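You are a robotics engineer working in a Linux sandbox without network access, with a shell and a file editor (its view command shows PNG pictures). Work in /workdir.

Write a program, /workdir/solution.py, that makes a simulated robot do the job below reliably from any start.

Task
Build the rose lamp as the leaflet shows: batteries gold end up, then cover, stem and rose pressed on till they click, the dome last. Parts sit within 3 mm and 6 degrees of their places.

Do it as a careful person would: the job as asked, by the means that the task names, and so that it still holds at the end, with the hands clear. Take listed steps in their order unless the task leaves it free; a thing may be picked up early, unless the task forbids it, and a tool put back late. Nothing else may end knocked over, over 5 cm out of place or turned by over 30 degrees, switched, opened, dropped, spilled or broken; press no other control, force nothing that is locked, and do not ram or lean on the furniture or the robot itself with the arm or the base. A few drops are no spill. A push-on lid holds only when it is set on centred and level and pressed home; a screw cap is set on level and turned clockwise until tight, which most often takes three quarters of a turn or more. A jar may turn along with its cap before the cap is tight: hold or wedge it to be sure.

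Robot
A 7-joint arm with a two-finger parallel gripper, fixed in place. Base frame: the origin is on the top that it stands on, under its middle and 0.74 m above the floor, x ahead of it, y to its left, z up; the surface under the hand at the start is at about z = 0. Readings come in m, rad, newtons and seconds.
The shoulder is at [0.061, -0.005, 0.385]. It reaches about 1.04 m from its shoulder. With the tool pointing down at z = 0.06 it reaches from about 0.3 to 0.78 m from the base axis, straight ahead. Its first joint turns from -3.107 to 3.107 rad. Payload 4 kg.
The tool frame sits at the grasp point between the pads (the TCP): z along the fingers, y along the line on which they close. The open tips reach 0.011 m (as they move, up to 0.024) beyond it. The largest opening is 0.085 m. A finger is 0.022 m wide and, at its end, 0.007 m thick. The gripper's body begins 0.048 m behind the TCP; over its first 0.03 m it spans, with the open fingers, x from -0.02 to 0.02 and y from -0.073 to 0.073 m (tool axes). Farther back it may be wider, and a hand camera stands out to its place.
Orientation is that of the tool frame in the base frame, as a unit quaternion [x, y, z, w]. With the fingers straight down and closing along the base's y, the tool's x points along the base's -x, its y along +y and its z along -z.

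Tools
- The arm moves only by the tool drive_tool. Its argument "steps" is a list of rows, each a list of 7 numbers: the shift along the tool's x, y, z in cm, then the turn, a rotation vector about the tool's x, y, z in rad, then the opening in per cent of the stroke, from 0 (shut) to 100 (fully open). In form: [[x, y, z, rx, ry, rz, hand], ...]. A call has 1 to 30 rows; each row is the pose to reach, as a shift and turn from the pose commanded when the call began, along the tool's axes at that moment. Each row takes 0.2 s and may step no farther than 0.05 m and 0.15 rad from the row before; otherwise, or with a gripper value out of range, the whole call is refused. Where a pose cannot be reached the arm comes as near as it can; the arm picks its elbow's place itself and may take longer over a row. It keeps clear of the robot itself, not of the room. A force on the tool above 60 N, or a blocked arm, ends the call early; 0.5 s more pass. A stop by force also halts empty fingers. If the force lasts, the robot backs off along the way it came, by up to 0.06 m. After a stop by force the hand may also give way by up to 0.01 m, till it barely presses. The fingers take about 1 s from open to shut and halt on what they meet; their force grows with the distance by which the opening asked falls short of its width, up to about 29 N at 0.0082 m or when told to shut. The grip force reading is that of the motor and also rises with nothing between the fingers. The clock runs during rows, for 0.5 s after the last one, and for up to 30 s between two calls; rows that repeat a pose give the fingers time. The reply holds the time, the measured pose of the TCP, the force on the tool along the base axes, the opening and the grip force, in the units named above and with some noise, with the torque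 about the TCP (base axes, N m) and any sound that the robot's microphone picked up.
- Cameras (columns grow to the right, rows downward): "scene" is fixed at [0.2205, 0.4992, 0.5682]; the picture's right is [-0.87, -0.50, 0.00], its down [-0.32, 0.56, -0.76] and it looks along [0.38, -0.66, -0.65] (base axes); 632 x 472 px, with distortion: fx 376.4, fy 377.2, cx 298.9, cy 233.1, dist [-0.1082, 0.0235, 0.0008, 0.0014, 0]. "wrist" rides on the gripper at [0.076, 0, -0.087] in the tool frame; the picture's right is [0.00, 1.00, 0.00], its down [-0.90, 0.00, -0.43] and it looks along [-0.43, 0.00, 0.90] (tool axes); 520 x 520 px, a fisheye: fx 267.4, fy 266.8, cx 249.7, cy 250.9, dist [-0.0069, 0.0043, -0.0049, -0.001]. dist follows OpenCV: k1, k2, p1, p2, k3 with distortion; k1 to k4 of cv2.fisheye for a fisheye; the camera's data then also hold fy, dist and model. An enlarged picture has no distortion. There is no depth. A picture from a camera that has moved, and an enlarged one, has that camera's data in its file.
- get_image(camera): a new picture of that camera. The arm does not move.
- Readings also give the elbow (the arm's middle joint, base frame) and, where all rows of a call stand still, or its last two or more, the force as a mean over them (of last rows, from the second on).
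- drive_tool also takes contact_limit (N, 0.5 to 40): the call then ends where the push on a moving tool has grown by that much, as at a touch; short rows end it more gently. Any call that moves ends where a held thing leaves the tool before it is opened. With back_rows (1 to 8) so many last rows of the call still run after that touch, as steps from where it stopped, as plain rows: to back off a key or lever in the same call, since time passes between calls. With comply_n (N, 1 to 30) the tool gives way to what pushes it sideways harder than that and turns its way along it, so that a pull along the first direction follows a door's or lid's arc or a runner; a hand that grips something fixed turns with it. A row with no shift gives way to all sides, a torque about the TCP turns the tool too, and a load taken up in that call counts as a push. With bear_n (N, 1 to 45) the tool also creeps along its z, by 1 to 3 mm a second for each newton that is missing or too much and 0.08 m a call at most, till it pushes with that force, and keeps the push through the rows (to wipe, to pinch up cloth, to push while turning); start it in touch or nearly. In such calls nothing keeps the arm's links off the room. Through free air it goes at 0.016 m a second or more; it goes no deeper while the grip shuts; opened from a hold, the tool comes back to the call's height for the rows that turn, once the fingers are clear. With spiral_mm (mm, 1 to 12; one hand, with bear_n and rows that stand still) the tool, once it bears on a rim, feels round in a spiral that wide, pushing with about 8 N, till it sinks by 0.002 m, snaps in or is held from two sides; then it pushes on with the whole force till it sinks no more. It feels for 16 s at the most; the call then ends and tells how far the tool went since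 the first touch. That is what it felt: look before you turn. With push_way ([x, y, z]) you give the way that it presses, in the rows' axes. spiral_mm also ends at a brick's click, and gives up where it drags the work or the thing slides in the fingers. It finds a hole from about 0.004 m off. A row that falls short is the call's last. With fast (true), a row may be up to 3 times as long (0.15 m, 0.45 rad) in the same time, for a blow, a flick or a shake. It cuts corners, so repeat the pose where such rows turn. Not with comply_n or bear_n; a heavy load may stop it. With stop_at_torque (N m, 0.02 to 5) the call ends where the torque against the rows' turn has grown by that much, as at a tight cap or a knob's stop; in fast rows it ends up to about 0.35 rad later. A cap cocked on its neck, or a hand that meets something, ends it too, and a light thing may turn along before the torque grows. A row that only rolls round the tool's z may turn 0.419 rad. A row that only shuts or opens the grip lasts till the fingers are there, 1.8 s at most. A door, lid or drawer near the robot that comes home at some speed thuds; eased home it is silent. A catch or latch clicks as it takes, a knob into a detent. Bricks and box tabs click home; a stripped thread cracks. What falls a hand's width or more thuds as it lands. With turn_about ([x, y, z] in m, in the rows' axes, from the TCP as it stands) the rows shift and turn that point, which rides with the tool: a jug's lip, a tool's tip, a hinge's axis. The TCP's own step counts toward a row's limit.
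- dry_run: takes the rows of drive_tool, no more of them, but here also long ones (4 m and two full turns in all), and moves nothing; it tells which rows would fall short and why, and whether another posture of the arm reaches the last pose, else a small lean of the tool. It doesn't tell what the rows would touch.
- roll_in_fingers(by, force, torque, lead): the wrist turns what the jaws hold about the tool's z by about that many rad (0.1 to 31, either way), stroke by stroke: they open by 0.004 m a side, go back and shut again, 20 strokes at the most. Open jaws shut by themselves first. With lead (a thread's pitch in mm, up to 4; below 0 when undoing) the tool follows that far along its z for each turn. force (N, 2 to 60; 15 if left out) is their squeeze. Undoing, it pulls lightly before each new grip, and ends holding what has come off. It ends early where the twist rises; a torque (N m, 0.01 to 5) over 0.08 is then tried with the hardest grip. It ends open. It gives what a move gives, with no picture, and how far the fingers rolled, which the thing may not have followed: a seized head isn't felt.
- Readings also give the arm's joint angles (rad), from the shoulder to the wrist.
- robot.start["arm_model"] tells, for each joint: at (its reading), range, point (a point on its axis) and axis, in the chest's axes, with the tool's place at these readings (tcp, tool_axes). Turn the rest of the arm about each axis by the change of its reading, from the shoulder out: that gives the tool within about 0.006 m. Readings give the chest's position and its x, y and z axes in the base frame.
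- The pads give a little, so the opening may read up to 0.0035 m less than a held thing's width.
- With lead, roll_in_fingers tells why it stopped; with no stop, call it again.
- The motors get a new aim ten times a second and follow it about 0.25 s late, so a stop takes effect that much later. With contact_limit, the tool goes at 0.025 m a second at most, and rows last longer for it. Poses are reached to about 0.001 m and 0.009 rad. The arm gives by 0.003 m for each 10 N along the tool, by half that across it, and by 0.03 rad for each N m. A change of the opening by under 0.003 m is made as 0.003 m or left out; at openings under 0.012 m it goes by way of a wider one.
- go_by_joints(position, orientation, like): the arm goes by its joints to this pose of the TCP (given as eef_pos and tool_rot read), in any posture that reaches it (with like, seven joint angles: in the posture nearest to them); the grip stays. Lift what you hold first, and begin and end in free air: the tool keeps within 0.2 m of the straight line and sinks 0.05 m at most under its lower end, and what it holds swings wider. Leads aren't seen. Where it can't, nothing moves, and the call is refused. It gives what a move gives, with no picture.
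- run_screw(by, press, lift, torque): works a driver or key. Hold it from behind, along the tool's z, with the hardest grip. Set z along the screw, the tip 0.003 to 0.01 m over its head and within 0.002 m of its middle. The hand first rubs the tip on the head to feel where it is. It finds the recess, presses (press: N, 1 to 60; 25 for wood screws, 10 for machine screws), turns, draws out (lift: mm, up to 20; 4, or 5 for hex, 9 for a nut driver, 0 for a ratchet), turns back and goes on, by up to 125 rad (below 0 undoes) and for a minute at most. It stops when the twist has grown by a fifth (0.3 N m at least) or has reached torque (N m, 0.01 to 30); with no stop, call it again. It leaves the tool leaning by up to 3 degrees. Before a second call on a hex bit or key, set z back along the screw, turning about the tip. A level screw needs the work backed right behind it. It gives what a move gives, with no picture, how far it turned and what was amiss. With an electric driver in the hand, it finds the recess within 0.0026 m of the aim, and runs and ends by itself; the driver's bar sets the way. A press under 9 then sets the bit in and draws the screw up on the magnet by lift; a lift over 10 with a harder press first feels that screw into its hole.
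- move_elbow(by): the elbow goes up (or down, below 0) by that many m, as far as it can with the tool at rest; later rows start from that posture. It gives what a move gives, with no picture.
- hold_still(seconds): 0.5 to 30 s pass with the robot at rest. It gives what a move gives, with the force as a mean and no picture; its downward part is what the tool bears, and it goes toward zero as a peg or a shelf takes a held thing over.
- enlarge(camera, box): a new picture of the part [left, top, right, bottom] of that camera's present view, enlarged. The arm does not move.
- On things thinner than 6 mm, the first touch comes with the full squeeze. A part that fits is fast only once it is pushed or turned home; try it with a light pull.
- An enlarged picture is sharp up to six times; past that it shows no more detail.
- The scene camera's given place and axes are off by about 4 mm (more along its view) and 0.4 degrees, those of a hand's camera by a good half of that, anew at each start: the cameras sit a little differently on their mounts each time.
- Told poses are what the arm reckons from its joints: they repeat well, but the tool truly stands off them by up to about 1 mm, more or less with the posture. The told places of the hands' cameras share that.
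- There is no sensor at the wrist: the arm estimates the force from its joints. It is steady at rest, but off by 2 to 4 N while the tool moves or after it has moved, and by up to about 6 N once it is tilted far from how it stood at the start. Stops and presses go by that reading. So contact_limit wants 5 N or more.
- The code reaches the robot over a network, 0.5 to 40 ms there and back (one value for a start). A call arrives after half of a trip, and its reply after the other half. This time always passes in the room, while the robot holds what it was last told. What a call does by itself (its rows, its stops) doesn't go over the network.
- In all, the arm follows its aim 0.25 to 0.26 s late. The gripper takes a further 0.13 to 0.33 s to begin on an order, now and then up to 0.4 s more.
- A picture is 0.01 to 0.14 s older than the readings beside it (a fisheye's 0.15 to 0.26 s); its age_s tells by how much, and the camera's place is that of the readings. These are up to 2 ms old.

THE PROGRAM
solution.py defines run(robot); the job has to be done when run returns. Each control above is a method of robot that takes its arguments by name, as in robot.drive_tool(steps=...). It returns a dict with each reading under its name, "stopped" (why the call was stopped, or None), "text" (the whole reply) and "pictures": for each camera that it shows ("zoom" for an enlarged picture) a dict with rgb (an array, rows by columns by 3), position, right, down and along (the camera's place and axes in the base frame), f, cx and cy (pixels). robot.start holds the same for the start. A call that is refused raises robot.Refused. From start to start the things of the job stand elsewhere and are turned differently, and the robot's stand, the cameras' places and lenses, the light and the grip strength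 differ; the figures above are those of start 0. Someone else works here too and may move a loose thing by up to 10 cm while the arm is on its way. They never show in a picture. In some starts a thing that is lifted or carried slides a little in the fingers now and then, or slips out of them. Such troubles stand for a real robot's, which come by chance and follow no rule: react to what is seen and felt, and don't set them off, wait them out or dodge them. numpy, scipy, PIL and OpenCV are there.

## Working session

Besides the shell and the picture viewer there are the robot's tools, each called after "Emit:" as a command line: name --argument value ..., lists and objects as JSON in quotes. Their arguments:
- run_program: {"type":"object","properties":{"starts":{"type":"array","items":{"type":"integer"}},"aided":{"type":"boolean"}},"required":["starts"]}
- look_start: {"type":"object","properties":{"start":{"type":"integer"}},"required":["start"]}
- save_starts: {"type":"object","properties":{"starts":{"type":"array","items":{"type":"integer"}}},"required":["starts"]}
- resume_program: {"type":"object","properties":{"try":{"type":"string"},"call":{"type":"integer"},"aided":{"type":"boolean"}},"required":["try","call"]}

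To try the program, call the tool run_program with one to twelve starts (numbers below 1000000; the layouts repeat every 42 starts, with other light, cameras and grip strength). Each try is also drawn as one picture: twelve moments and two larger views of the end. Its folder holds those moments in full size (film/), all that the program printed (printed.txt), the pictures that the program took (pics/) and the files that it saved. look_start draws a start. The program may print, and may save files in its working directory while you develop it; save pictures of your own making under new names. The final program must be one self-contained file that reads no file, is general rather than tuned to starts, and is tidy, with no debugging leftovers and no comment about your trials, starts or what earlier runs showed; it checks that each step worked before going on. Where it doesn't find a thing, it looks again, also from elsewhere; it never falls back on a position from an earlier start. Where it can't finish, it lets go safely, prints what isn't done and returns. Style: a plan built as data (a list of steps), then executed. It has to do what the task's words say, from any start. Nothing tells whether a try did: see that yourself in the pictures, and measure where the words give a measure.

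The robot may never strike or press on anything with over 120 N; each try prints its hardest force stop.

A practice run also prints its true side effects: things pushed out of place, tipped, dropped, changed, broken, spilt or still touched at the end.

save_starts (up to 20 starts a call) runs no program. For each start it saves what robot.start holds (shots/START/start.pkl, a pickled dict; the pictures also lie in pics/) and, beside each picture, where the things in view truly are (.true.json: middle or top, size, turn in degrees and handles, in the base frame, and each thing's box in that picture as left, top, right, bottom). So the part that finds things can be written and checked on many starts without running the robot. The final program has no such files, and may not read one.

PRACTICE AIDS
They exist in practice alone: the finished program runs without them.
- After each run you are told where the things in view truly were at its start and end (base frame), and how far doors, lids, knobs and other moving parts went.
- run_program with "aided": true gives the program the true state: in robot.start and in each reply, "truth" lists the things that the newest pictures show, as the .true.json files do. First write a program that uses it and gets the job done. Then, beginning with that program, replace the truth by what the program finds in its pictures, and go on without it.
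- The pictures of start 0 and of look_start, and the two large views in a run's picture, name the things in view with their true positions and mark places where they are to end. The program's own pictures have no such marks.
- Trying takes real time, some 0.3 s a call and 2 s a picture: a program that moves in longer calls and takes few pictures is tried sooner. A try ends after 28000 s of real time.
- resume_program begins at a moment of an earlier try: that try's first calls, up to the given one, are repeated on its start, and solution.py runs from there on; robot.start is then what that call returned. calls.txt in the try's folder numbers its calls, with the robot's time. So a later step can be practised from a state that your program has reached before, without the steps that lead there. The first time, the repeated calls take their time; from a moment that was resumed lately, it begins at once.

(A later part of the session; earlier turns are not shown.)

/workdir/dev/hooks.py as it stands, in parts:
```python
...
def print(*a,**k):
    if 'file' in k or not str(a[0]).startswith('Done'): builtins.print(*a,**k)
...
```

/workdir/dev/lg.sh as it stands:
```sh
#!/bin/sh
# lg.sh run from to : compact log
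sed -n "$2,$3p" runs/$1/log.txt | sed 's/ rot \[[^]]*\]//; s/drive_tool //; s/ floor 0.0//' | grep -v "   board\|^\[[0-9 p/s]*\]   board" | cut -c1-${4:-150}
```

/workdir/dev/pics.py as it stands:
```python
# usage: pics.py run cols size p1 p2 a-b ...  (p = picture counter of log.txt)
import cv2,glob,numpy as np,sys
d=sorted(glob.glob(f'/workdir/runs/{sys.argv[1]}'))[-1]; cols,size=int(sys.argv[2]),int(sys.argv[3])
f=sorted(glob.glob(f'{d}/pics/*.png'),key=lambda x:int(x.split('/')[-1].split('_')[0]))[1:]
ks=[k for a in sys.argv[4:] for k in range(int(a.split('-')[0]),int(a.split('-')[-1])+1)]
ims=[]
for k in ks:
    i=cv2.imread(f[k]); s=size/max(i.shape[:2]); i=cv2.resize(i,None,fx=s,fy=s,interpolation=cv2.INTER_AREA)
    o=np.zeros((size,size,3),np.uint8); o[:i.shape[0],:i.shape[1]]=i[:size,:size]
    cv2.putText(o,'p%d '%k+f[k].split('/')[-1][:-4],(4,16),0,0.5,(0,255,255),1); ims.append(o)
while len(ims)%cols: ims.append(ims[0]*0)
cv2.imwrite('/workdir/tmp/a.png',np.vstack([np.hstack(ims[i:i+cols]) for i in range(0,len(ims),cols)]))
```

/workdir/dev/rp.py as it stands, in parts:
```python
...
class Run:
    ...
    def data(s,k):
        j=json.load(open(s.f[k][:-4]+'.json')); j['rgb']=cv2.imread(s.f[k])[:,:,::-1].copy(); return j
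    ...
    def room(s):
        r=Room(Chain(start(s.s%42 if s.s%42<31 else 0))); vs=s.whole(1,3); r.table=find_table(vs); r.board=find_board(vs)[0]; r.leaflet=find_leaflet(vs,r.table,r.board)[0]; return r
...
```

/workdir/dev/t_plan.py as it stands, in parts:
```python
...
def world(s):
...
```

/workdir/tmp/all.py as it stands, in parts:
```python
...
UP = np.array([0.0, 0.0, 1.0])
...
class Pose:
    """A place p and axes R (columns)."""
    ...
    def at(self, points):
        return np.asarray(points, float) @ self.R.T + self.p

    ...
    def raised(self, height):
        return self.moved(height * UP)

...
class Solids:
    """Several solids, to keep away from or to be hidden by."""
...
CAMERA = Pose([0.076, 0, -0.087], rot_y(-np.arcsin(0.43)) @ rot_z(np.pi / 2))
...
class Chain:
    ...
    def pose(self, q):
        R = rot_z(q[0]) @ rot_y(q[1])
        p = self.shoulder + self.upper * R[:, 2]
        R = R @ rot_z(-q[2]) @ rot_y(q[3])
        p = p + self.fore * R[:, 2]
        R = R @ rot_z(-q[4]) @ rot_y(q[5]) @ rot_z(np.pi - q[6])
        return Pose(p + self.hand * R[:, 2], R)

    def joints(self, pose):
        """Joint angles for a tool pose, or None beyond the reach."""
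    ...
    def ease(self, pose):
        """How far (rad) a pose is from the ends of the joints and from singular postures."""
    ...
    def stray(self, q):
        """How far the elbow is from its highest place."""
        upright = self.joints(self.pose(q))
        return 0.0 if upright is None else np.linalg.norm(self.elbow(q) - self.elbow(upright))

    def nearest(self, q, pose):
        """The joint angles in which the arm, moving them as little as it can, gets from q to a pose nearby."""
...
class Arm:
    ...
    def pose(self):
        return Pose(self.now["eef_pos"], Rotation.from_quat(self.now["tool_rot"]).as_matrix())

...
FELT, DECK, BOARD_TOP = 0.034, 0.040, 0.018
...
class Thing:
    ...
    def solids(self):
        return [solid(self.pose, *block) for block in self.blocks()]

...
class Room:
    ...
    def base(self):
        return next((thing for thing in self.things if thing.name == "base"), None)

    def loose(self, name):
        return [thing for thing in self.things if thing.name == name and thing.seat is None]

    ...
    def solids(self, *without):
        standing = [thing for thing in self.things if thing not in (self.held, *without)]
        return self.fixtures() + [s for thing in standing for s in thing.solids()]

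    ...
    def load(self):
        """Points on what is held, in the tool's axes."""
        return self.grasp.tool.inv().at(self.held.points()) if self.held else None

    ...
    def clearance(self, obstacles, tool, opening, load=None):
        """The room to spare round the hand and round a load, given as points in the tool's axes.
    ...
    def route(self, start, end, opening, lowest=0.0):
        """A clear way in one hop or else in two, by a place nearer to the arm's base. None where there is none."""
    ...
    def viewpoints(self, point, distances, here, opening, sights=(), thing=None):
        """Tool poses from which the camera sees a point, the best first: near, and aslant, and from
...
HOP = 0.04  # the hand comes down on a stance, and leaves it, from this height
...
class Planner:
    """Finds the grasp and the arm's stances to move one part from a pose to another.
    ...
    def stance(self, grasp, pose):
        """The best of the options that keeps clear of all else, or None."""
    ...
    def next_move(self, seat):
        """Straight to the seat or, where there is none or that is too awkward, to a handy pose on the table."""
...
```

Emit:
run_program --starts '[17,65,43,46,47,49,53,58,60,66,68,71]' --aided true

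```text
start 17: the program ran to its end; ended at 1376 s after 890 calls; force stops 0; side effects: none; picture: runs/023_start17/film.png
truly, at the start (base frame, m): lamp base middle [0.237, 0.337, 0.02], turned 71.0 degrees; battery middle [-0.075, 0.579, 0.025], turned 114.0 degrees; battery middle [0.066, 0.558, 0.025], turned 118.0 degrees; battery middle [0.337, 0.687, 0.025], turned 158.0 degrees; leaf pick middle [0.25, 0.605, 0.042], turned -90.0 degrees; leaf pick middle [0.25, 0.545, 0.042], turned -90.0 degrees; lamp dome middle [0.263, 0.13, 0.072], turned -120.0 degrees; battery cover middle [0.32, 0.5, 0.037], turned -90.0 degrees; light stem middle [0.293, 0.683, 0.006], turned 84.0 degrees; lamp rose middle [0.201, 0.663, 0.02], turned -107.0 degrees; rose lamp leaflet middle [0.484, 0.46, 0.133], turned -89.0 degrees
truly, at the end (base frame, m): lamp base middle [0.235, 0.337, 0.02], turned 72.0 degrees; leaf pick middle [0.247, 0.374, 0.058], turned 71.0 degrees; leaf pick middle [0.224, 0.3, 0.058], turned 72.0 degrees; lamp dome middle [0.235, 0.337, 0.099], turned -138.0 degrees; battery cover middle [0.235, 0.337, 0.053], turned -89.0 degrees; lamp rose middle [0.235, 0.337, 0.113], turned 110.0 degrees; rose lamp leaflet middle [0.484, 0.46, 0.133], turned -89.0 degrees; lamp parts board middle [0.22, 0.545, 0.009], turned -90.0 degrees
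stand battery 3 in its well, gold end up: dropped
press the cover on: dropped
press the stem on: dropped
push leaf 2 into its slot: dropped

start 65: the program ran to its end; ended at 1690 s after 1033 calls; force stops 0; side effects: none; picture: runs/023_start65/film.png
truly, at the start (base frame, m): lamp base middle [0.464, 0.015, 0.02], turned 39.0 degrees; battery middle [0.666, 0.283, 0.025], turned -126.0 degrees; battery middle [0.624, 0.338, 0.025], turned 41.0 degrees; battery middle [0.789, 0.212, 0.025], turned -95.0 degrees; leaf pick middle [0.675, 0.18, 0.042], turned -135.0 degrees; leaf pick middle [0.633, 0.138, 0.042], turned -135.0 degrees; lamp dome middle [0.345, -0.129, 0.072], turned -19.0 degrees; battery cover middle [0.651, 0.056, 0.037], turned -135.0 degrees; light stem middle [0.449, 0.317, 0.006], turned 46.0 degrees; lamp rose middle [0.812, 0.19, 0.02], turned -60.0 degrees; lamp parts board middle [0.612, 0.159, 0.009], turned -135.0 degrees
truly, at the end (base frame, m): lamp base middle [0.464, 0.015, 0.02], turned 39.0 degrees; leaf pick middle [0.494, 0.039, 0.058], turned 39.0 degrees; leaf pick middle [0.434, -0.01, 0.058], turned -141.0 degrees; lamp dome middle [0.463, 0.015, 0.099], turned 8.0 degrees; battery cover middle [0.464, 0.015, 0.053], turned -118.0 degrees; light stem middle [0.464, 0.015, 0.082], turned 67.0 degrees; lamp rose middle [0.464, 0.015, 0.113], turned 168.0 degrees; lamp parts board middle [0.612, 0.159, 0.009], turned -135.0 degrees; rose lamp leaflet middle [0.728, -0.099, 0.133], turned -135.0 degrees
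stand battery 1 in its well, gold end up: dropped
stand battery 2 in its well, gold end up: dropped
press the cover on: dropped
push leaf 1 into its slot: dropped
push leaf 2 into its slot: dropped
press the rose on: dropped

start 43: the program ran to its end; ended at 2661 s after 1771 calls; force stops 0; side effects: none; picture: runs/023_start43/film.png
truly, at the start (base frame, m): lamp base middle [0.342, 0.183, 0.02], turned -21.0 degrees; battery middle [0.509, 0.471, 0.025], turned 132.0 degrees; battery middle [0.503, 0.342, 0.029], turned -137.0 degrees; battery middle [0.463, 0.304, 0.029], turned -137.0 degrees; leaf pick middle [0.639, 0.276, 0.042], turned -137.0 degrees; leaf pick middle [0.595, 0.235, 0.042], turned -137.0 degrees; lamp dome middle [0.36, -0.036, 0.072], turned 57.0 degrees; battery cover middle [0.609, 0.153, 0.037], turned -137.0 degrees; light stem middle [0.514, 0.256, 0.029], turned -137.0 degrees; lamp rose middle [0.679, 0.352, 0.02], turned -141.0 degrees; lamp parts board middle [0.574, 0.257, 0.009], turned -137.0 degrees; rose lamp leaflet middle [0.693, 0.007, 0.133], turned -135.0 degrees
truly, at the end (base frame, m): lamp base middle [0.342, 0.183, 0.02], turned -21.0 degrees; battery middle [0.325, 0.181, 0.031], turned -138.0 degrees; battery middle [0.349, 0.2, 0.031], turned -125.0 degrees; battery middle [0.353, 0.169, 0.031], turned 126.0 degrees; leaf pick middle [0.639, 0.276, 0.042], turned -137.0 degrees; leaf pick middle [0.595, 0.235, 0.042], turned -137.0 degrees; lamp dome middle [0.36, -0.036, 0.072], turned 57.0 degrees; battery cover middle [0.429, 0.119, 0.019], turned 47.0 degrees; light stem middle [0.514, 0.256, 0.029], turned -137.0 degrees; lamp rose middle [0.679, 0.352, 0.02], turned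 -141.0 degrees; lamp parts board middle [0.574, 0.257, 0.009], turned -137.0 degrees; rose lamp leaflet middle [0.693, 0.007, 0.133], turned -135.0 degrees
stand battery 1 in its well, gold end up: dropped
stand battery 3 in its well, gold end up: dropped
press the cover on: dropped
press the cover on: a part is no longer where it was
press the cover on: a part is no longer where it was
press the cover on: a part is no longer where it was
press the cover on: a part is no longer where it was
press the cover on: a part is no longer where it was
press the cover on: a part is no longer where it was
press the cover on: a part is no longer where it was
press the cover on: a part is no longer where it was
press the cover on: a part is no longer where it was
press the cover on: a part is no longer where it was
press the cover on: a part is no longer where it was
press the cover on: a part is no longer where it was
press the cover on: a part is no longer where it was
press the cover on: a part is no longer where it was
press the cover on: a part is no longer where it was
press the cover on: a part is no longer where it was
press the cover on: a part is no longer where it was
press the cover on: a part is no longer where it was
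press the cover on: a part is no longer where it was
Stopped: it failed too often. Not done: press the cover on; press the stem on; push leaf 1 into its slot; push leaf 2 into its slot; press the rose on; set the dome over it all.

start 46: the program ran to its end; ended at 1203 s after 733 calls; force stops 0; side effects: none; picture: runs/023_start46/film.png
truly, at the start (base frame, m): lamp base middle [0.348, -0.142, 0.02], turned -5.0 degrees; battery middle [0.593, -0.013, 0.025], turned 165.0 degrees; battery middle [0.644, -0.039, 0.025], turned -40.0 degrees; battery middle [0.707, -0.136, 0.025], turned -10.0 degrees; leaf pick middle [0.605, -0.3, 0.042], turned -180.0 degrees; leaf pick middle [0.545, -0.3, 0.042], turned 180.0 degrees; lamp dome middle [0.182, -0.286, 0.072], turned -164.0 degrees; battery cover middle [0.5, -0.37, 0.037], turned 180.0 degrees; light stem middle [0.675, -0.237, 0.006], turned 94.0 degrees; lamp rose middle [0.589, -0.375, 0.038], turned 135.0 degrees; lamp parts board middle [0.545, -0.27, 0.009], turned -180.0 degrees; rose lamp leaflet middle [0.45, -0.533, 0.133], turned -179.0 degrees
truly, at the end (base frame, m): lamp base middle [0.357, -0.071, 0.02], turned -5.0 degrees; leaf pick middle [0.395, -0.074, 0.058], turned -5.0 degrees; leaf pick middle [0.319, -0.068, 0.058], turned 175.0 degrees; lamp dome middle [0.357, -0.071, 0.099], turned -112.0 degrees; battery cover middle [0.357, -0.071, 0.053], turned 137.0 degrees; lamp rose middle [0.357, -0.072, 0.113], turned -110.0 degrees; lamp parts board middle [0.545, -0.27, 0.009], turned -180.0 degrees
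press the stem on: dropped
push leaf 2 into its slot: dropped

start 47: the program ran to its end; ended at 1208 s after 828 calls; force stops 0; side effects: none; picture: runs/023_start47/film.png
truly, at the start (base frame, m): lamp base middle [0.342, -0.125, 0.02], turned 48.0 degrees; battery middle [0.776, -0.102, 0.025], turned -161.0 degrees; battery middle [0.704, -0.084, 0.025], turned 58.0 degrees; battery middle [0.628, -0.117, 0.025], turned -89.0 degrees; leaf pick middle [0.705, -0.3, 0.042], turned 180.0 degrees; leaf pick middle [0.645, -0.3, 0.042], turned 180.0 degrees; lamp dome middle [0.31, -0.339, 0.072], turned 177.0 degrees; battery cover middle [0.6, -0.37, 0.037], turned 180.0 degrees; light stem middle [0.6, -0.23, 0.029], turned 180.0 degrees; lamp rose middle [0.778, -0.323, 0.02], turned 17.0 degrees
truly, at the end (base frame, m): lamp base middle [0.343, -0.125, 0.02], turned 48.0 degrees; battery middle [0.36, -0.119, 0.031], turned -132.0 degrees; battery middle [0.339, -0.142, 0.031], turned 127.0 degrees; battery middle [0.329, -0.113, 0.031], turned -26.0 degrees; leaf pick middle [0.705, -0.3, 0.042], turned -180.0 degrees; leaf pick middle [0.645, -0.3, 0.042], turned 180.0 degrees; lamp dome middle [0.31, -0.339, 0.072], turned 177.0 degrees; battery cover middle [0.451, -0.141, 0.019], turned -176.0 degrees; light stem middle [0.6, -0.23, 0.029], turned 180.0 degrees; lamp rose middle [0.778, -0.323, 0.02], turned 17.0 degrees; lamp parts board middle [0.645, -0.27, 0.009], turned -180.0 degrees; rose lamp leaflet middle [0.535, -0.532, 0.133], turned 179.0 degrees
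stand battery 3 in its well, gold end up: dropped
press the cover on: dropped
press the cover on: no cover is to be found
press the cover on: a part is no longer where it was
press the cover on: no cover is to be found
press the cover on: no cover is to be found
Stopped: the cover is not to be found. Not done: press the cover on; press the stem on; push leaf 1 into its slot; push leaf 2 into its slot; press the rose on; set the dome over it all.

start 49: the program ran to its end; ended at 1258 s after 789 calls; force stops 0; side effects: none; picture: runs/023_start49/film.png
truly, at the start (base frame, m): lamp base middle [0.216, 0.285, 0.02], turned 172.0 degrees; battery middle [0.166, 0.644, 0.025], turned 55.0 degrees; battery middle [0.232, 0.671, 0.025], turned 102.0 degrees; battery middle [0.313, 0.703, 0.025], turned 10.0 degrees; leaf pick middle [0.35, 0.605, 0.042], turned -90.0 degrees; leaf pick middle [0.35, 0.545, 0.042], turned -90.0 degrees; lamp dome middle [0.374, 0.213, 0.072], turned 90.0 degrees; battery cover middle [0.42, 0.5, 0.037], turned -90.0 degrees; light stem middle [0.421, 0.672, 0.006], turned 166.0 degrees; lamp rose middle [0.303, 0.497, 0.038], turned 4.0 degrees; rose lamp leaflet middle [0.579, 0.472, 0.133], turned -90.0 degrees
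truly, at the end (base frame, m): lamp base middle [0.217, 0.285, 0.02], turned 172.0 degrees; leaf pick middle [0.255, 0.28, 0.058], turned 172.0 degrees; leaf pick middle [0.178, 0.291, 0.058], turned -8.0 degrees; lamp dome middle [0.216, 0.285, 0.099], turned 110.0 degrees; battery cover middle [0.217, 0.285, 0.053], turned -153.0 degrees; lamp rose middle [0.217, 0.285, 0.113], turned 1.0 degrees; lamp parts board middle [0.32, 0.545, 0.009], turned -90.0 degrees; rose lamp leaflet middle [0.579, 0.472, 0.133], turned -90.0 degrees
stand battery 1 in its well, gold end up: dropped
push leaf 2 into its slot: dropped
press the rose on: dropped

start 53: the program ran to its end; ended at 1550 s after 1002 calls; force stops 0; side effects: none; picture: runs/023_start53/film.png
truly, at the start (base frame, m): lamp base middle [0.277, 0.111, 0.02], turned 92.0 degrees; battery middle [0.443, 0.493, 0.025], turned -120.0 degrees; battery middle [0.58, 0.362, 0.025], turned 137.0 degrees; battery middle [0.428, 0.272, 0.029], turned -135.0 degrees; leaf pick middle [0.605, 0.251, 0.042], turned -135.0 degrees; leaf pick middle [0.562, 0.208, 0.042], turned -135.0 degrees; lamp dome middle [0.315, -0.113, 0.072], turned -24.0 degrees; battery cover middle [0.58, 0.127, 0.037], turned -135.0 degrees; light stem middle [0.481, 0.226, 0.029], turned -135.0 degrees; lamp rose middle [0.659, 0.204, 0.038], turned -140.0 degrees; lamp parts board middle [0.541, 0.23, 0.009], turned -135.0 degrees; rose lamp leaflet middle [0.657, -0.028, 0.133], turned -135.0 degrees
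truly, at the end (base frame, m): lamp base middle [0.277, 0.111, 0.02], turned 92.0 degrees; leaf pick middle [0.279, 0.072, 0.058], turned -88.0 degrees; leaf pick middle [0.353, 0.104, 0.012], turned 167.0 degrees; lamp dome middle [0.36, -0.08, 0.072], turned -26.0 degrees; battery cover middle [0.277, 0.111, 0.053], turned -174.0 degrees; light stem middle [0.277, 0.111, 0.082], turned -146.0 degrees; lamp rose middle [0.659, 0.203, 0.038], turned -140.0 degrees; lamp parts board middle [0.541, 0.23, 0.009], turned -135.0 degrees; rose lamp leaflet middle [0.657, -0.028, 0.133], turned -135.0 degrees
push leaf 1 into its slot: dropped
push leaf 2 into its slot: dropped
push leaf 2 into its slot: the leaf can't be got at
push leaf 2 into its slot: the leaf can't be got at
push leaf 2 into its slot: the leaf can't be got at
push leaf 2 into its slot: the leaf can't be got at
push leaf 2 into its slot: the leaf can't be got at
push leaf 2 into its slot: the leaf can't be got at
push leaf 2 into its slot: the leaf can't be got at
push leaf 2 into its slot: the leaf can't be got at
push leaf 2 into its slot: the leaf can't be got at
push leaf 2 into its slot: the leaf can't be got at
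push leaf 2 into its slot: the leaf can't be got at
push leaf 2 into its slot: the leaf can't be got at
push leaf 2 into its slot: the leaf can't be got at
push leaf 2 into its slot: the leaf can't be got at
push leaf 2 into its slot: the leaf can't be got at
push leaf 2 into its slot: the leaf can't be got at
push leaf 2 into its slot: the leaf can't be got at
push leaf 2 into its slot: the leaf can't be got at
push leaf 2 into its slot: the leaf can't be got at
Stopped: it failed too often. Not done: push leaf 2 into its slot; press the rose on; set the dome over it all.

start 58: the program ran to its end; ended at 1950 s after 1160 calls; force stops 0; side effects: none; picture: runs/023_start58/film.png
truly, at the start (base frame, m): lamp base middle [0.424, 0.159, 0.02], turned -44.0 degrees; battery middle [0.542, 0.515, 0.025], turned 81.0 degrees; battery middle [0.594, 0.502, 0.025], turned 129.0 degrees; battery middle [0.667, 0.428, 0.025], turned -18.0 degrees; leaf pick middle [0.64, 0.357, 0.042], turned -135.0 degrees; leaf pick middle [0.598, 0.315, 0.042], turned -135.0 degrees; lamp dome middle [0.319, 0.033, 0.072], turned 40.0 degrees; battery cover middle [0.615, 0.233, 0.037], turned -135.0 degrees; light stem middle [0.516, 0.332, 0.029], turned -135.0 degrees; lamp rose middle [0.722, 0.389, 0.02], turned 0.0 degrees; lamp parts board middle [0.576, 0.336, 0.009], turned -135.0 degrees; rose lamp leaflet middle [0.705, 0.092, 0.133], turned -134.0 degrees
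truly, at the end (base frame, m): lamp base middle [0.424, 0.159, 0.02], turned -44.0 degrees; leaf pick middle [0.321, 0.452, 0.002], turned 154.0 degrees; leaf pick middle [0.396, 0.185, 0.058], turned 136.0 degrees; lamp dome middle [0.319, 0.033, 0.072], turned 40.0 degrees; battery cover middle [0.424, 0.159, 0.053], turned -82.0 degrees; light stem middle [0.424, 0.159, 0.082], turned -155.0 degrees; lamp rose middle [0.722, 0.389, 0.02], turned 0.0 degrees; lamp parts board middle [0.576, 0.336, 0.009], turned -135.0 degrees
stand battery 2 in its well, gold end up: dropped
stand battery 3 in its well, gold end up: dropped
push leaf 1 into its slot: dropped
push leaf 2 into its slot: dropped
push leaf 2 into its slot: the leaf does not sit right
push leaf 2 into its slot: the fingers did not shut on the leaf
push leaf 2 into its slot: the part slipped out of the fingers
push leaf 2 into its slot: the fingers did not shut on the leaf
push leaf 2 into its slot: the fingers did not shut on the leaf
push leaf 2 into its slot: the fingers did not shut on the leaf
push leaf 2 into its slot: the fingers did not shut on the leaf
push leaf 2 into its slot: the part slipped out of the fingers
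Stopped: the part slipped out of the fingers. Not done: push leaf 2 into its slot; press the rose on; set the dome over it all.

start 60: the program ran to its end; ended at 2271 s after 1291 calls; force stops 0; side effects: none; picture: runs/023_start60/film.png
truly, at the start (base frame, m): lamp base middle [0.257, 0.37, 0.02], turned 93.0 degrees; battery middle [0.19, 0.724, 0.025], turned -91.0 degrees; battery middle [0.071, 0.632, 0.025], turned 113.0 degrees; battery middle [0.21, 0.545, 0.029], turned -90.0 degrees; leaf pick middle [0.35, 0.655, 0.042], turned -90.0 degrees; leaf pick middle [0.35, 0.595, 0.042], turned -90.0 degrees; lamp dome middle [0.324, 0.176, 0.072], turned -160.0 degrees; battery cover middle [0.42, 0.55, 0.037], turned -90.0 degrees; light stem middle [0.28, 0.55, 0.029], turned -90.0 degrees; lamp rose middle [0.324, 0.734, 0.02], turned -3.0 degrees; rose lamp leaflet middle [0.584, 0.526, 0.133], turned -90.0 degrees
truly, at the end (base frame, m): lamp base middle [0.257, 0.37, 0.02], turned 93.0 degrees; leaf pick middle [0.35, 0.655, 0.042], turned -90.0 degrees; leaf pick middle [0.35, 0.595, 0.042], turned -90.0 degrees; lamp dome middle [0.324, 0.176, 0.072], turned -160.0 degrees; battery cover middle [0.257, 0.37, 0.053], turned 21.0 degrees; light stem middle [0.271, 0.441, 0.022], turned -45.0 degrees; lamp rose middle [0.324, 0.734, 0.02], turned -3.0 degrees; lamp parts board middle [0.32, 0.595, 0.009], turned -90.0 degrees; rose lamp leaflet middle [0.584, 0.526, 0.133], turned -90.0 degrees
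press the cover on: dropped
press the stem on: dropped
press the stem on: the stem can't be got at
press the stem on: a part is no longer where it was
press the stem on: the stem can't be got at
press the stem on: the stem can't be got at
press the stem on: a part is no longer where it was
press the stem on: no stem is to be found
press the stem on: a part is no longer where it was
press the stem on: the stem can't be got at
press the stem on: the stem can't be got at
press the stem on: the stem can't be got at
press the stem on: the stem is no longer where it was
press the stem on: the stem is no longer where it was
press the stem on: the stem can't be got at
press the stem on: a part is no longer where it was
press the stem on: the stem can't be got at
press the stem on: the stem can't be got at
press the stem on: the stem can't be got at
press the stem on: the stem can't be got at
press the stem on: the stem can't be got at
Stopped: it failed too often. Not done: press the stem on; push leaf 1 into its slot; push leaf 2 into its slot; press the rose on; set the dome over it all.

start 66: the program ran to its end; ended at 1501 s after 930 calls; force stops 0; side effects: none; picture: runs/023_start66/film.png
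truly, at the start (base frame, m): lamp base middle [0.437, -0.069, 0.02], turned -128.0 degrees; battery middle [0.774, -0.077, 0.025], turned 129.0 degrees; battery middle [0.672, 0.109, 0.025], turned -86.0 degrees; battery middle [0.786, -0.291, 0.025], turned -152.0 degrees; leaf pick middle [0.705, -0.2, 0.042], turned -180.0 degrees; leaf pick middle [0.645, -0.2, 0.042], turned 180.0 degrees; lamp dome middle [0.242, -0.24, 0.072], turned -170.0 degrees; battery cover middle [0.6, -0.27, 0.037], turned 180.0 degrees; light stem middle [0.779, -0.214, 0.006], turned 49.0 degrees; lamp rose middle [0.626, -0.123, 0.038], turned 157.0 degrees; lamp parts board middle [0.645, -0.17, 0.009], turned -180.0 degrees; rose lamp leaflet middle [0.545, -0.435, 0.133], turned 180.0 degrees
truly, at the end (base frame, m): lamp base middle [0.437, -0.068, 0.02], turned -130.0 degrees; leaf pick middle [0.462, -0.038, 0.058], turned 51.0 degrees; leaf pick middle [0.413, -0.098, 0.058], turned 49.0 degrees; lamp dome middle [0.436, -0.068, 0.099], turned -119.0 degrees; battery cover middle [0.437, -0.068, 0.053], turned -179.0 degrees; light stem middle [0.437, -0.068, 0.082], turned -72.0 degrees; lamp rose middle [0.437, -0.068, 0.113], turned 163.0 degrees; lamp parts board middle [0.645, -0.17, 0.009], turned -180.0 degrees; rose lamp leaflet middle [0.545, -0.435, 0.133], turned 180.0 degrees
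press the cover on: dropped
push leaf 1 into its slot: dropped
push leaf 2 into its slot: dropped
press the rose on: dropped

start 68: the program ran to its end; ended at 1285 s after 826 calls; force stops 0; side effects: none; picture: runs/023_start68/film.png
truly, at the start (base frame, m): lamp base middle [0.371, 0.071, 0.02], turned -12.0 degrees; battery middle [0.54, 0.357, 0.025], turned -59.0 degrees; battery middle [0.667, 0.323, 0.025], turned -60.0 degrees; battery middle [0.749, 0.321, 0.025], turned -1.0 degrees; leaf pick middle [0.709, 0.221, 0.042], turned -127.0 degrees; leaf pick middle [0.673, 0.173, 0.042], turned -127.0 degrees; lamp dome middle [0.484, -0.087, 0.072], turned -151.0 degrees; battery cover middle [0.701, 0.095, 0.037], turned -127.0 degrees; light stem middle [0.59, 0.179, 0.029], turned -127.0 degrees; lamp rose middle [0.793, 0.18, 0.038], turned -145.0 degrees; lamp parts board middle [0.649, 0.191, 0.009], turned -127.0 degrees
truly, at the end (base frame, m): lamp base middle [0.37, 0.071, 0.02], turned -13.0 degrees; leaf pick middle [0.332, 0.079, 0.058], turned 167.0 degrees; leaf pick middle [0.407, 0.062, 0.058], turned -12.0 degrees; lamp dome middle [0.37, 0.071, 0.099], turned -133.0 degrees; battery cover middle [0.37, 0.071, 0.053], turned -26.0 degrees; light stem middle [0.37, 0.071, 0.082], turned -141.0 degrees; lamp rose middle [0.37, 0.071, 0.113], turned -56.0 degrees; lamp parts board middle [0.648, 0.191, 0.009], turned -127.0 degrees; rose lamp leaflet middle [0.763, -0.064, 0.133], turned -135.0 degrees
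stand battery 3 in its well, gold end up: dropped
push leaf 2 into its slot: dropped
press the rose on: dropped
set the dome over it all: dropped

start 71: the program ran to its end; ended at 1578 s after 1048 calls; force stops 0; side effects: none; picture: runs/023_start71/film.png
truly, at the start (base frame, m): lamp base middle [0.283, 0.201, 0.02], turned -2.0 degrees; battery middle [0.38, 0.463, 0.025], turned -55.0 degrees; battery middle [0.445, 0.424, 0.025], turned 70.0 degrees; battery middle [0.428, 0.343, 0.029], turned -135.0 degrees; leaf pick middle [0.605, 0.322, 0.042], turned -135.0 degrees; leaf pick middle [0.562, 0.279, 0.042], turned -135.0 degrees; lamp dome middle [0.333, -0.084, 0.072], turned 42.0 degrees; battery cover middle [0.58, 0.198, 0.037], turned -135.0 degrees; light stem middle [0.481, 0.297, 0.029], turned -135.0 degrees; lamp rose middle [0.583, 0.481, 0.02], turned -78.0 degrees; rose lamp leaflet middle [0.657, 0.042, 0.133], turned -135.0 degrees; lamp parts board middle [0.541, 0.3, 0.009], turned -135.0 degrees
truly, at the end (base frame, m): lamp base middle [0.284, 0.201, 0.02], turned -2.0 degrees; battery middle [0.284, 0.218, 0.031], turned -80.0 degrees; battery middle [0.299, 0.191, 0.031], turned -70.0 degrees; battery middle [0.268, 0.192, 0.031], turned -170.0 degrees; lamp dome middle [0.333, -0.084, 0.072], turned 42.0 degrees; battery cover middle [0.252, 0.556, 0.019], turned 62.0 degrees; light stem middle [0.481, 0.297, 0.029], turned -135.0 degrees; lamp rose middle [0.583, 0.481, 0.02], turned -78.0 degrees
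stand battery 3 in its well, gold end up: dropped
press the cover on: dropped
press the cover on: the arm did not get there
press the cover on: a part is no longer where it was
press the cover on: a part is no longer where it was
press the cover on: no cover is to be found
press the cover on: a part is no longer where it was
press the cover on: no cover is to be found
press the cover on: a part is no longer where it was
press the cover on: no cover is to be found
Stopped: the cover is not to be found. Not done: press the cover on; press the stem on; push leaf 1 into its slot; push leaf 2 into its slot; press the rose on; set the dome over it all.
```

```bash
cd /workdir && for s in 43 47 71; do n=$(grep -n "DROPPED cover" runs/023_start$s/log.txt | cut -d: -f1); dev/lg.sh 023_start$s $n $((n+11)) 150; echo; done; cat tmp/all1.txt | grep -v "\[\]" 
```

```text
[402 p87 645/871s] DROPPED cover at [501.5 189.7  96.5]
[402 p87 645/871s] TROUBLE dropped
[434 p96 693/951s]   measure cover False share 0.68 err[ 0.3 -0.4 -0.5] tilt 180/180 yaw 180/47.0 
[434 p96 693/951s]   found 7 [] missing ['cover']
[443 p99 706/987s]   measure cover False share 0.67 err[ 0.3 -0.5 -0.5] tilt 180/180 yaw -180/47.0 
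[443 p99 706/987s]   found 1 [] missing ['cover']
[471 p107 745/1064s]   found 15 ['cover[430 118  19]'] missing []
[481 p109 768/1095s]   measure cover False share 0.65 err[ 0.5 -0.6 -0.5] tilt 180/180 yaw -180/47.0 
[481 p109 768/1095s] TROUBLE a part is no longer where it was
[504 p116 799/1123s]   found 7 ['cover[428 119  19]'] missing []

[328 p71 529/632s] DROPPED cover at [ 424.7 -174.1  103.4]
[328 p71 529/632s] TROUBLE dropped
[358 p80 573/694s]   measure cover False share 0.16 err[-1.6  1.2 11. ] tilt 90/180 yaw 96/-176.0 
[358 p80 573/694s]   found 7 [] missing ['cover']
[367 p83 585/721s]   measure cover False share 0.14 err[ 0.  -1.1 11. ] tilt 90/180 yaw -110/-176.0 
[367 p83 585/721s]   found 1 [] missing ['cover']
[407 p94 643/805s]   measure cover False share 0.42 err[-0.2 -0.7 -0.5] tilt 180/180 yaw -180/-176.0 
[407 p94 643/805s]   found 16 [] missing ['cover']
[416 p97 657/842s]   measure cover False share 0.19 err[-0.8 -2.  11. ] tilt 90/180 yaw -138/-176.0 
[416 p97 657/842s]   found 1 [] missing ['cover']
[486 p118 745/985s]   measure cover False share 0.51 err[-0.2 -0.5 -0.5] tilt 180/180 yaw -180/-176.0 

[360 p75 580/742s] DROPPED cover at [357.1 223.6 103.2]
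[360 p75 580/742s] TROUBLE dropped
[386 p82 616/795s]   found 7 ['cover[413 244  19]'] missing []
[396 p84 633/841s]   measure cover True share 0.58 err[ 1.1  0.5 -0.1] tilt 167/168 yaw 179/-61.0 
[396 p84 633/861s]   pick cover w60 c0.5 lean 37 roll -0 ease 0.64 op 76 to [294.  539.3  30. ]
[409 p85 660/875s]   picked: last look share 0.66 moved [-0.  0. -0.] op 60.5 g 24.7
[409 p85 660/887s]   put down c0.5 lean 40 roll -0 ease 0.71 op 76 [326.  520.8  30. ] [-0.9  0.5  0. ]
[416 p86 672/901s]    hold share 0.65 best 0.65 moved [ 0.1 -0.   0.1] err[-0.4  0.1  0.9] tilt 91/91 yaw 150/60.0
[418 p86 679/905s]       {'contact_limit': 5} p [317.8 526.2  38.8] F [-2.2, 0.0, 1.0] op 60.5  touch 
[443 p92 718/972s]   measure cover True share 0.47 err[ 0.7  0.6 -1. ] tilt 90/93 yaw 150/60.0 

21/1 120s room 0.060 ['rest rose']
23/1 82s room 0.062 ['rest rose']
30/1 64s room 0.043 ['stem seat c2.0']
6/2 53s room 0.043 ['rest battery']
16/2 30s room 0.053 ['rest battery']
17/2 51s room 0.022 ['stem seat c2.3']
```

```bash
cd /workdir && python3 dev/pics.py 023_start43 4 400 95-96 108-109; cp tmp/a.png tmp/a1.png; python3 dev/pics.py 023_start47 4 400 79-80 93-94; cp tmp/a.png tmp/a2.png; python3 dev/pics.py 023_start71 4 400 83-84 91-92; python3 -c "
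import cv2,numpy as np
cv2.imwrite('tmp/a.png',np.vstack([cv2.imread('tmp/'+x) for x in ('a1.png','a2.png','a.png')]))"; n=$(grep -n "DROPPED cover" runs/023_start71/log.txt | cut -d: -f1); dev/lg.sh 023_start71 $((n+12)) $((n+24)) 150
```

```text
[443 p92 718/974s]   pick cover w60 c0.6 lean 40 roll -0 ease 0.43 op 76 to [284.2 201.1  34. ]
[447 p92 727/978s] TROUBLE the arm did not get there
[476 p99 778/1047s]   measure cover False share 0.03 err[ 55.  -30.1  11. ] tilt 90/180 yaw 151/62.0 
[492 p103 800/1079s]   found 8 ['cover[253 556  19]'] missing []
[502 p105 817/1092s]   measure cover False share 0.71 err[ 0.6 -0.2 -0.5] tilt 180/180 yaw 180/62.0 
[502 p105 817/1092s] TROUBLE a part is no longer where it was
[529 p112 853/1120s]   found 7 ['cover[240 565  19]'] missing []
[537 p114 867/1132s]   measure cover False share 0.60 err[ 0.5 -0.1 -0.5] tilt 180/180 yaw -180/62.0 
[537 p114 867/1132s] TROUBLE a part is no longer where it was
[574 p123 920/1180s]   measure cover False share 0.61 err[ 1.1 -0.3 -0.5] tilt 180/180 yaw -180/62.0 
```

View /workdir/tmp/a.png

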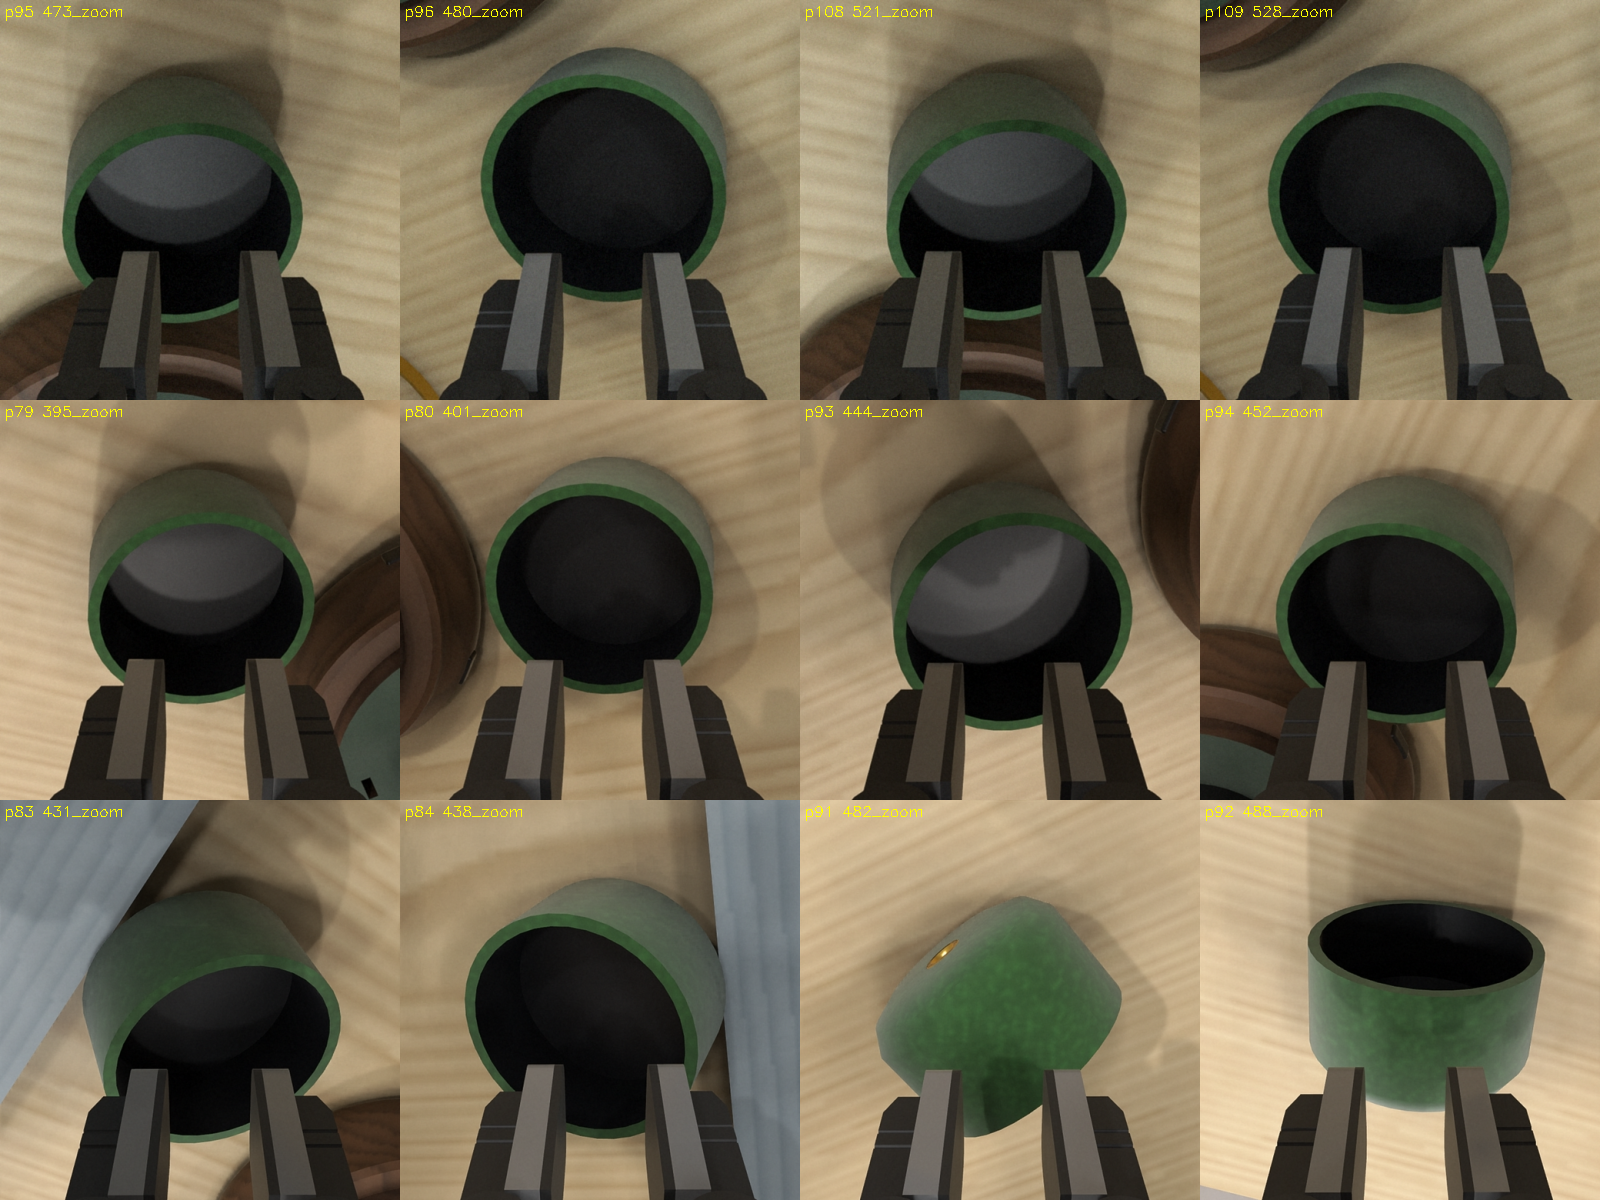

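```bash
cd /workdir && sed -n 440,452p runs/023_start71/calls.txt; ls runs/023_start71/film runs/023_start71 | head -30; python3 dev/pics.py 023_start71 4 400 85-86 92-97; cat runs/023_start71/pics/488_zoom.json; cat runs/023_start71/printed.txt | head -20
```

```text
440 715.6 s go_by_joints
441 717.2 s drive_tool
442 717.9 s drive_tool
443 717.9 s enlarge
444 722.9 s drive_tool
445 724.5 s go_by_joints
446 726.4 s drive_tool
447 727.3 s drive_tool
448 728.8 s hold_still
449 730.2 s drive_tool
450 734.9 s drive_tool
451 735.6 s drive_tool
452 735.6 s get_image
runs/023_start71:
calls.txt
film
film.png
fits.pkl
log.txt
pics
printed.txt
side.pkl
solution.py

runs/023_start71/film:
00_0s.png
01_59s.png
02_110s.png
03_196s.png
04_321s.png
05_443s.png
06_679s.png
07_883s.png
08_1034s.png
09_1227s.png
10_1367s.png
11_1578s.png
{"position": [0.3779, 0.4965, 0.1926], "right": [-0.4543, -0.8909, -0.0013], "down": [-0.8068, 0.4108, 0.4247], "along": [-0.3778, 0.1939, -0.9054], "f": 874.5, "cx": 258.7, "cy": 263.0, "age_s": 0.201}stand battery 3 in its well, gold end up: dropped
press the cover on: dropped
press the cover on: the arm did not get there
press the cover on: a part is no longer where it was
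press the cover on: a part is no longer where it was
press the cover on: no cover is to be found
press the cover on: a part is no longer where it was
press the cover on: no cover is to be found
press the cover on: a part is no longer where it was
press the cover on: no cover is to be found
Stopped: the cover is not to be found. Not done: press the cover on; press the stem on; push leaf 1 into its slot; push leaf 2 into its slot; press the rose on; set the dome over it all.
```

View /workdir/tmp/a.png

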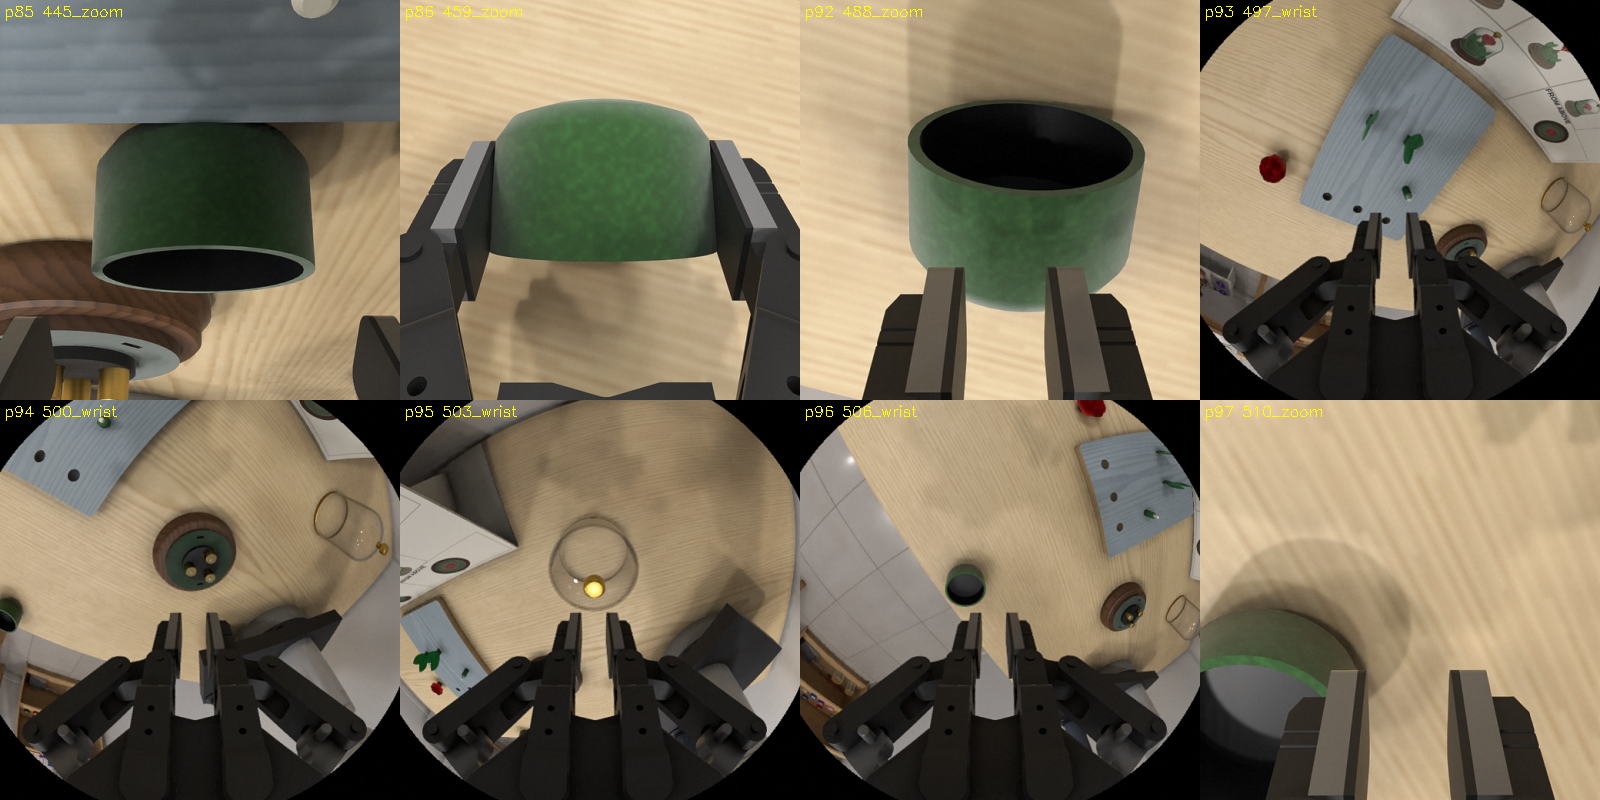

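```bash
cd /workdir/dev && cat > t_x.py <<'EOF'
from rp import *
from t_plan import world
R=Run('023_start71'); r=world(29); r0=R.room(); r.board,r.leaflet,r.table=r0.board,r0.leaflet,r0.table
F=pickle.load(open(R.d+'/fits.pkl','rb')); f=[x for x in F if x[0]==92 and x[1]==['cover']][-1]
c=r.loose('cover')[0]; c.pose=Pose(f[4],f[5]); r.things=[t for t in r.things if t.name!='battery']
j=R.data(92); 
T=Pose(np.zeros(3))
seat=r.base.pose@Pose(FELT*UP); m=Planner(r,c).next_move(seat); ch=r.chain
print(m.stance.cost,m.stance.tool.p,ch.joints(m.stance.tool))
cam=np.array(j['position'])
for v in r.viewpoints(c.centre,(0.075,0.1,0.13),m.stance.tool,0.016,(),c):
    if np.linalg.norm(v.at(CAMERA.p)-cam)<0.004: break
print(v.p,v.at(CAMERA.p),cam)
p=r.route(v,m.stance.tool.raised(HOP),0.016); q=ch.joints(v)
for x in p: q=ch.nearest(q,x); print(x.p,ch.joints(x),'%.2f'%ch.ease(x),'%.3f'%ch.stray(q),'%.3f'%r.clearance(Solids(r.solids()),x,0.016))
print(ch.low,ch.high)
EOF
python3 t_x.py
```

```text
0.8551290439423107 [0.2955 0.5341 0.0363] [ 1.5239  1.4355  0.      0.8515  0.758   1.4154 -2.398 ]
[0.3546 0.5402 0.1502] [0.3219 0.521  0.2593] [0.3779 0.4965 0.1926]
[0.3511 0.5376 0.149 ] [ 0.9645  1.2399  0.      0.6051 -0.2185  1.6088  2.4777] 0.36 0.003 0.063
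[0.3478 0.535  0.1478] [ 0.98    1.2372  0.      0.6119 -0.1916  1.6111  2.3423] 0.36 0.007 0.062
[0.3447 0.5323 0.1467] [ 0.9956  1.2346  0.      0.6191 -0.1646  1.6129  2.2074] 0.37 0.010 0.061
[0.3418 0.5298 0.1455] [ 1.0111  1.2323  0.      0.6267 -0.1376  1.6142  2.0728] 0.38 0.014 0.058
[0.339  0.5272 0.1443] [ 1.0266  1.2301  0.      0.6346 -0.1106  1.615   1.9386] 0.38 0.017 0.056
[0.3365 0.5247 0.1431] [ 1.0422  1.2281  0.      0.6429 -0.0836  1.6152  1.8046] 0.39 0.021 0.054
[0.3341 0.5223 0.1419] [ 1.0577  1.2263  0.      0.6515 -0.0566  1.615   1.6709] 0.40 0.025 0.053
[0.3319 0.5199 0.1407] [ 1.0733  1.2247  0.      0.6603 -0.0296  1.6142  1.5375] 0.41 0.029 0.053
[0.3298 0.5177 0.1395] [ 1.0888  1.2233  0.      0.6695 -0.0026  1.6129  1.4042] 0.42 0.033 0.051
[0.328  0.5155 0.1383] [1.1043 1.2221 0.     0.6788 0.0244 1.6112 1.271 ] 0.43 0.037 0.049
[0.3262 0.5135 0.1372] [1.1199 1.2212 0.     0.6884 0.0513 1.6089 1.138 ] 0.43 0.041 0.048
[0.3246 0.5116 0.136 ] [1.1354 1.2205 0.     0.6982 0.0783 1.6062 1.005 ] 0.44 0.046 0.047
[0.3232 0.5099 0.1348] [1.151  1.2201 0.     0.7081 0.1053 1.6031 0.872 ] 0.44 0.050 0.046
[0.3218 0.5083 0.1336] [1.1665 1.22   0.     0.7181 0.1323 1.5995 0.7391] 0.44 0.055 0.045
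[0.3206 0.5069 0.1324] [1.182  1.2201 0.     0.7283 0.1592 1.5955 0.6061] 0.45 0.060 0.044
[0.3195 0.5056 0.1312] [1.1976 1.2205 0.     0.7385 0.1861 1.5911 0.473 ] 0.45 0.065 0.044
[0.3184 0.5046 0.13  ] [1.2131 1.2212 0.     0.7487 0.2131 1.5863 0.3399] 0.46 0.070 0.043
[0.3175 0.5038 0.1289] [1.2286 1.2222 0.     0.759  0.24   1.5812 0.2066] 0.46 0.075 0.041
[0.3166 0.5032 0.1277] [1.2442 1.2235 0.     0.7693 0.2669 1.5759 0.0733] 0.47 0.081 0.039
[0.3158 0.5028 0.1265] [ 1.2597  1.2251  0.      0.7795  0.2938  1.5702 -0.0603] 0.47 0.086 0.037
[0.315  0.5026 0.1253] [ 1.2753  1.227   0.      0.7897  0.3207  1.5642 -0.194 ] 0.48 0.092 0.035
[0.3142 0.5027 0.1241] [ 1.2908  1.2292  0.      0.7998  0.3476  1.5581 -0.3278] 0.48 0.097 0.034
[0.3134 0.503  0.1229] [ 1.3063  1.2317  0.      0.8098  0.3745  1.5517 -0.4618] 0.49 0.103 0.033
[0.3127 0.5036 0.1217] [ 1.3219  1.2346  0.      0.8197  0.4013  1.5452 -0.5961] 0.50 0.109 0.032
[0.3119 0.5044 0.1205] [ 1.3374  1.2378  0.      0.8295  0.4282  1.5386 -0.7305] 0.50 0.115 0.031
[0.3111 0.5054 0.1194] [ 1.353   1.2413  0.      0.8391  0.4551  1.5318 -0.8651] 0.51 0.121 0.031
[0.3102 0.5068 0.1182] [ 1.3685  1.2451  0.      0.8485  0.4821  1.525  -0.9999] 0.52 0.128 0.030
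[0.3093 0.5083 0.117 ] [ 1.384   1.2492  0.      0.8577  0.509   1.5181 -1.135 ] 0.52 0.134 0.029
[0.3083 0.5102 0.1158] [ 1.3996  1.2536  0.      0.8667  0.536   1.5111 -1.2702] 0.50 0.140 0.027
[0.3072 0.5123 0.1146] [ 1.4151  1.2584  0.      0.8754  0.563   1.5042 -1.4056] 0.48 0.146 0.024
[0.306  0.5147 0.1134] [ 1.4306  1.2634  0.      0.884   0.59    1.4973 -1.5412] 0.47 0.153 0.023
[0.3047 0.5173 0.1122] [ 1.4462  1.2688  0.      0.8922  0.617   1.4904 -1.677 ] 0.45 0.159 0.022
[0.3032 0.5202 0.1111] [ 1.4617  1.2744  0.      0.9002  0.6441  1.4836 -1.8129] 0.44 0.166 0.022
[0.3016 0.5233 0.1099] [ 1.4773  1.2803  0.      0.908   0.6712  1.4769 -1.949 ] 0.42 0.172 0.022
[0.2997 0.5267 0.1087] [ 1.4928  1.2865  0.      0.9154  0.6983  1.4703 -2.0852] 0.41 0.178 0.022
[0.2977 0.5303 0.1075] [ 1.5083  1.293   0.      0.9226  0.7255  1.4638 -2.2215] 0.39 0.185 0.022
[0.2955 0.5341 0.1063] [ 1.5239  1.2997  0.      0.9295  0.7527  1.4575 -2.358 ] 0.38 0.191 0.022
[0.2955 0.5341 0.1063] [ 1.5239  1.2997  0.      0.9295  0.7527  1.4575 -2.358 ] 0.38 0.190 0.022
[0.2955 0.5341 0.0913] [ 1.5239  1.3273  0.      0.9171  0.7539  1.4464 -2.3685] 0.38 0.188 0.007
[0.2955 0.5341 0.0763] [ 1.5239  1.3557  0.      0.9025  0.7552  1.4364 -2.378 ] 0.38 0.186 -0.007
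[0.2955 0.5341 0.0763] [ 1.5239  1.3557  0.      0.9025  0.7552  1.4364 -2.378 ] 0.38 0.186 -0.007
[-3.0543 -2.1991 -3.0543  0.0349 -3.0543 -2.042  -3.0543] [3.0543 2.1991 3.0543 2.5307 3.0543 2.042  3.0543]
```

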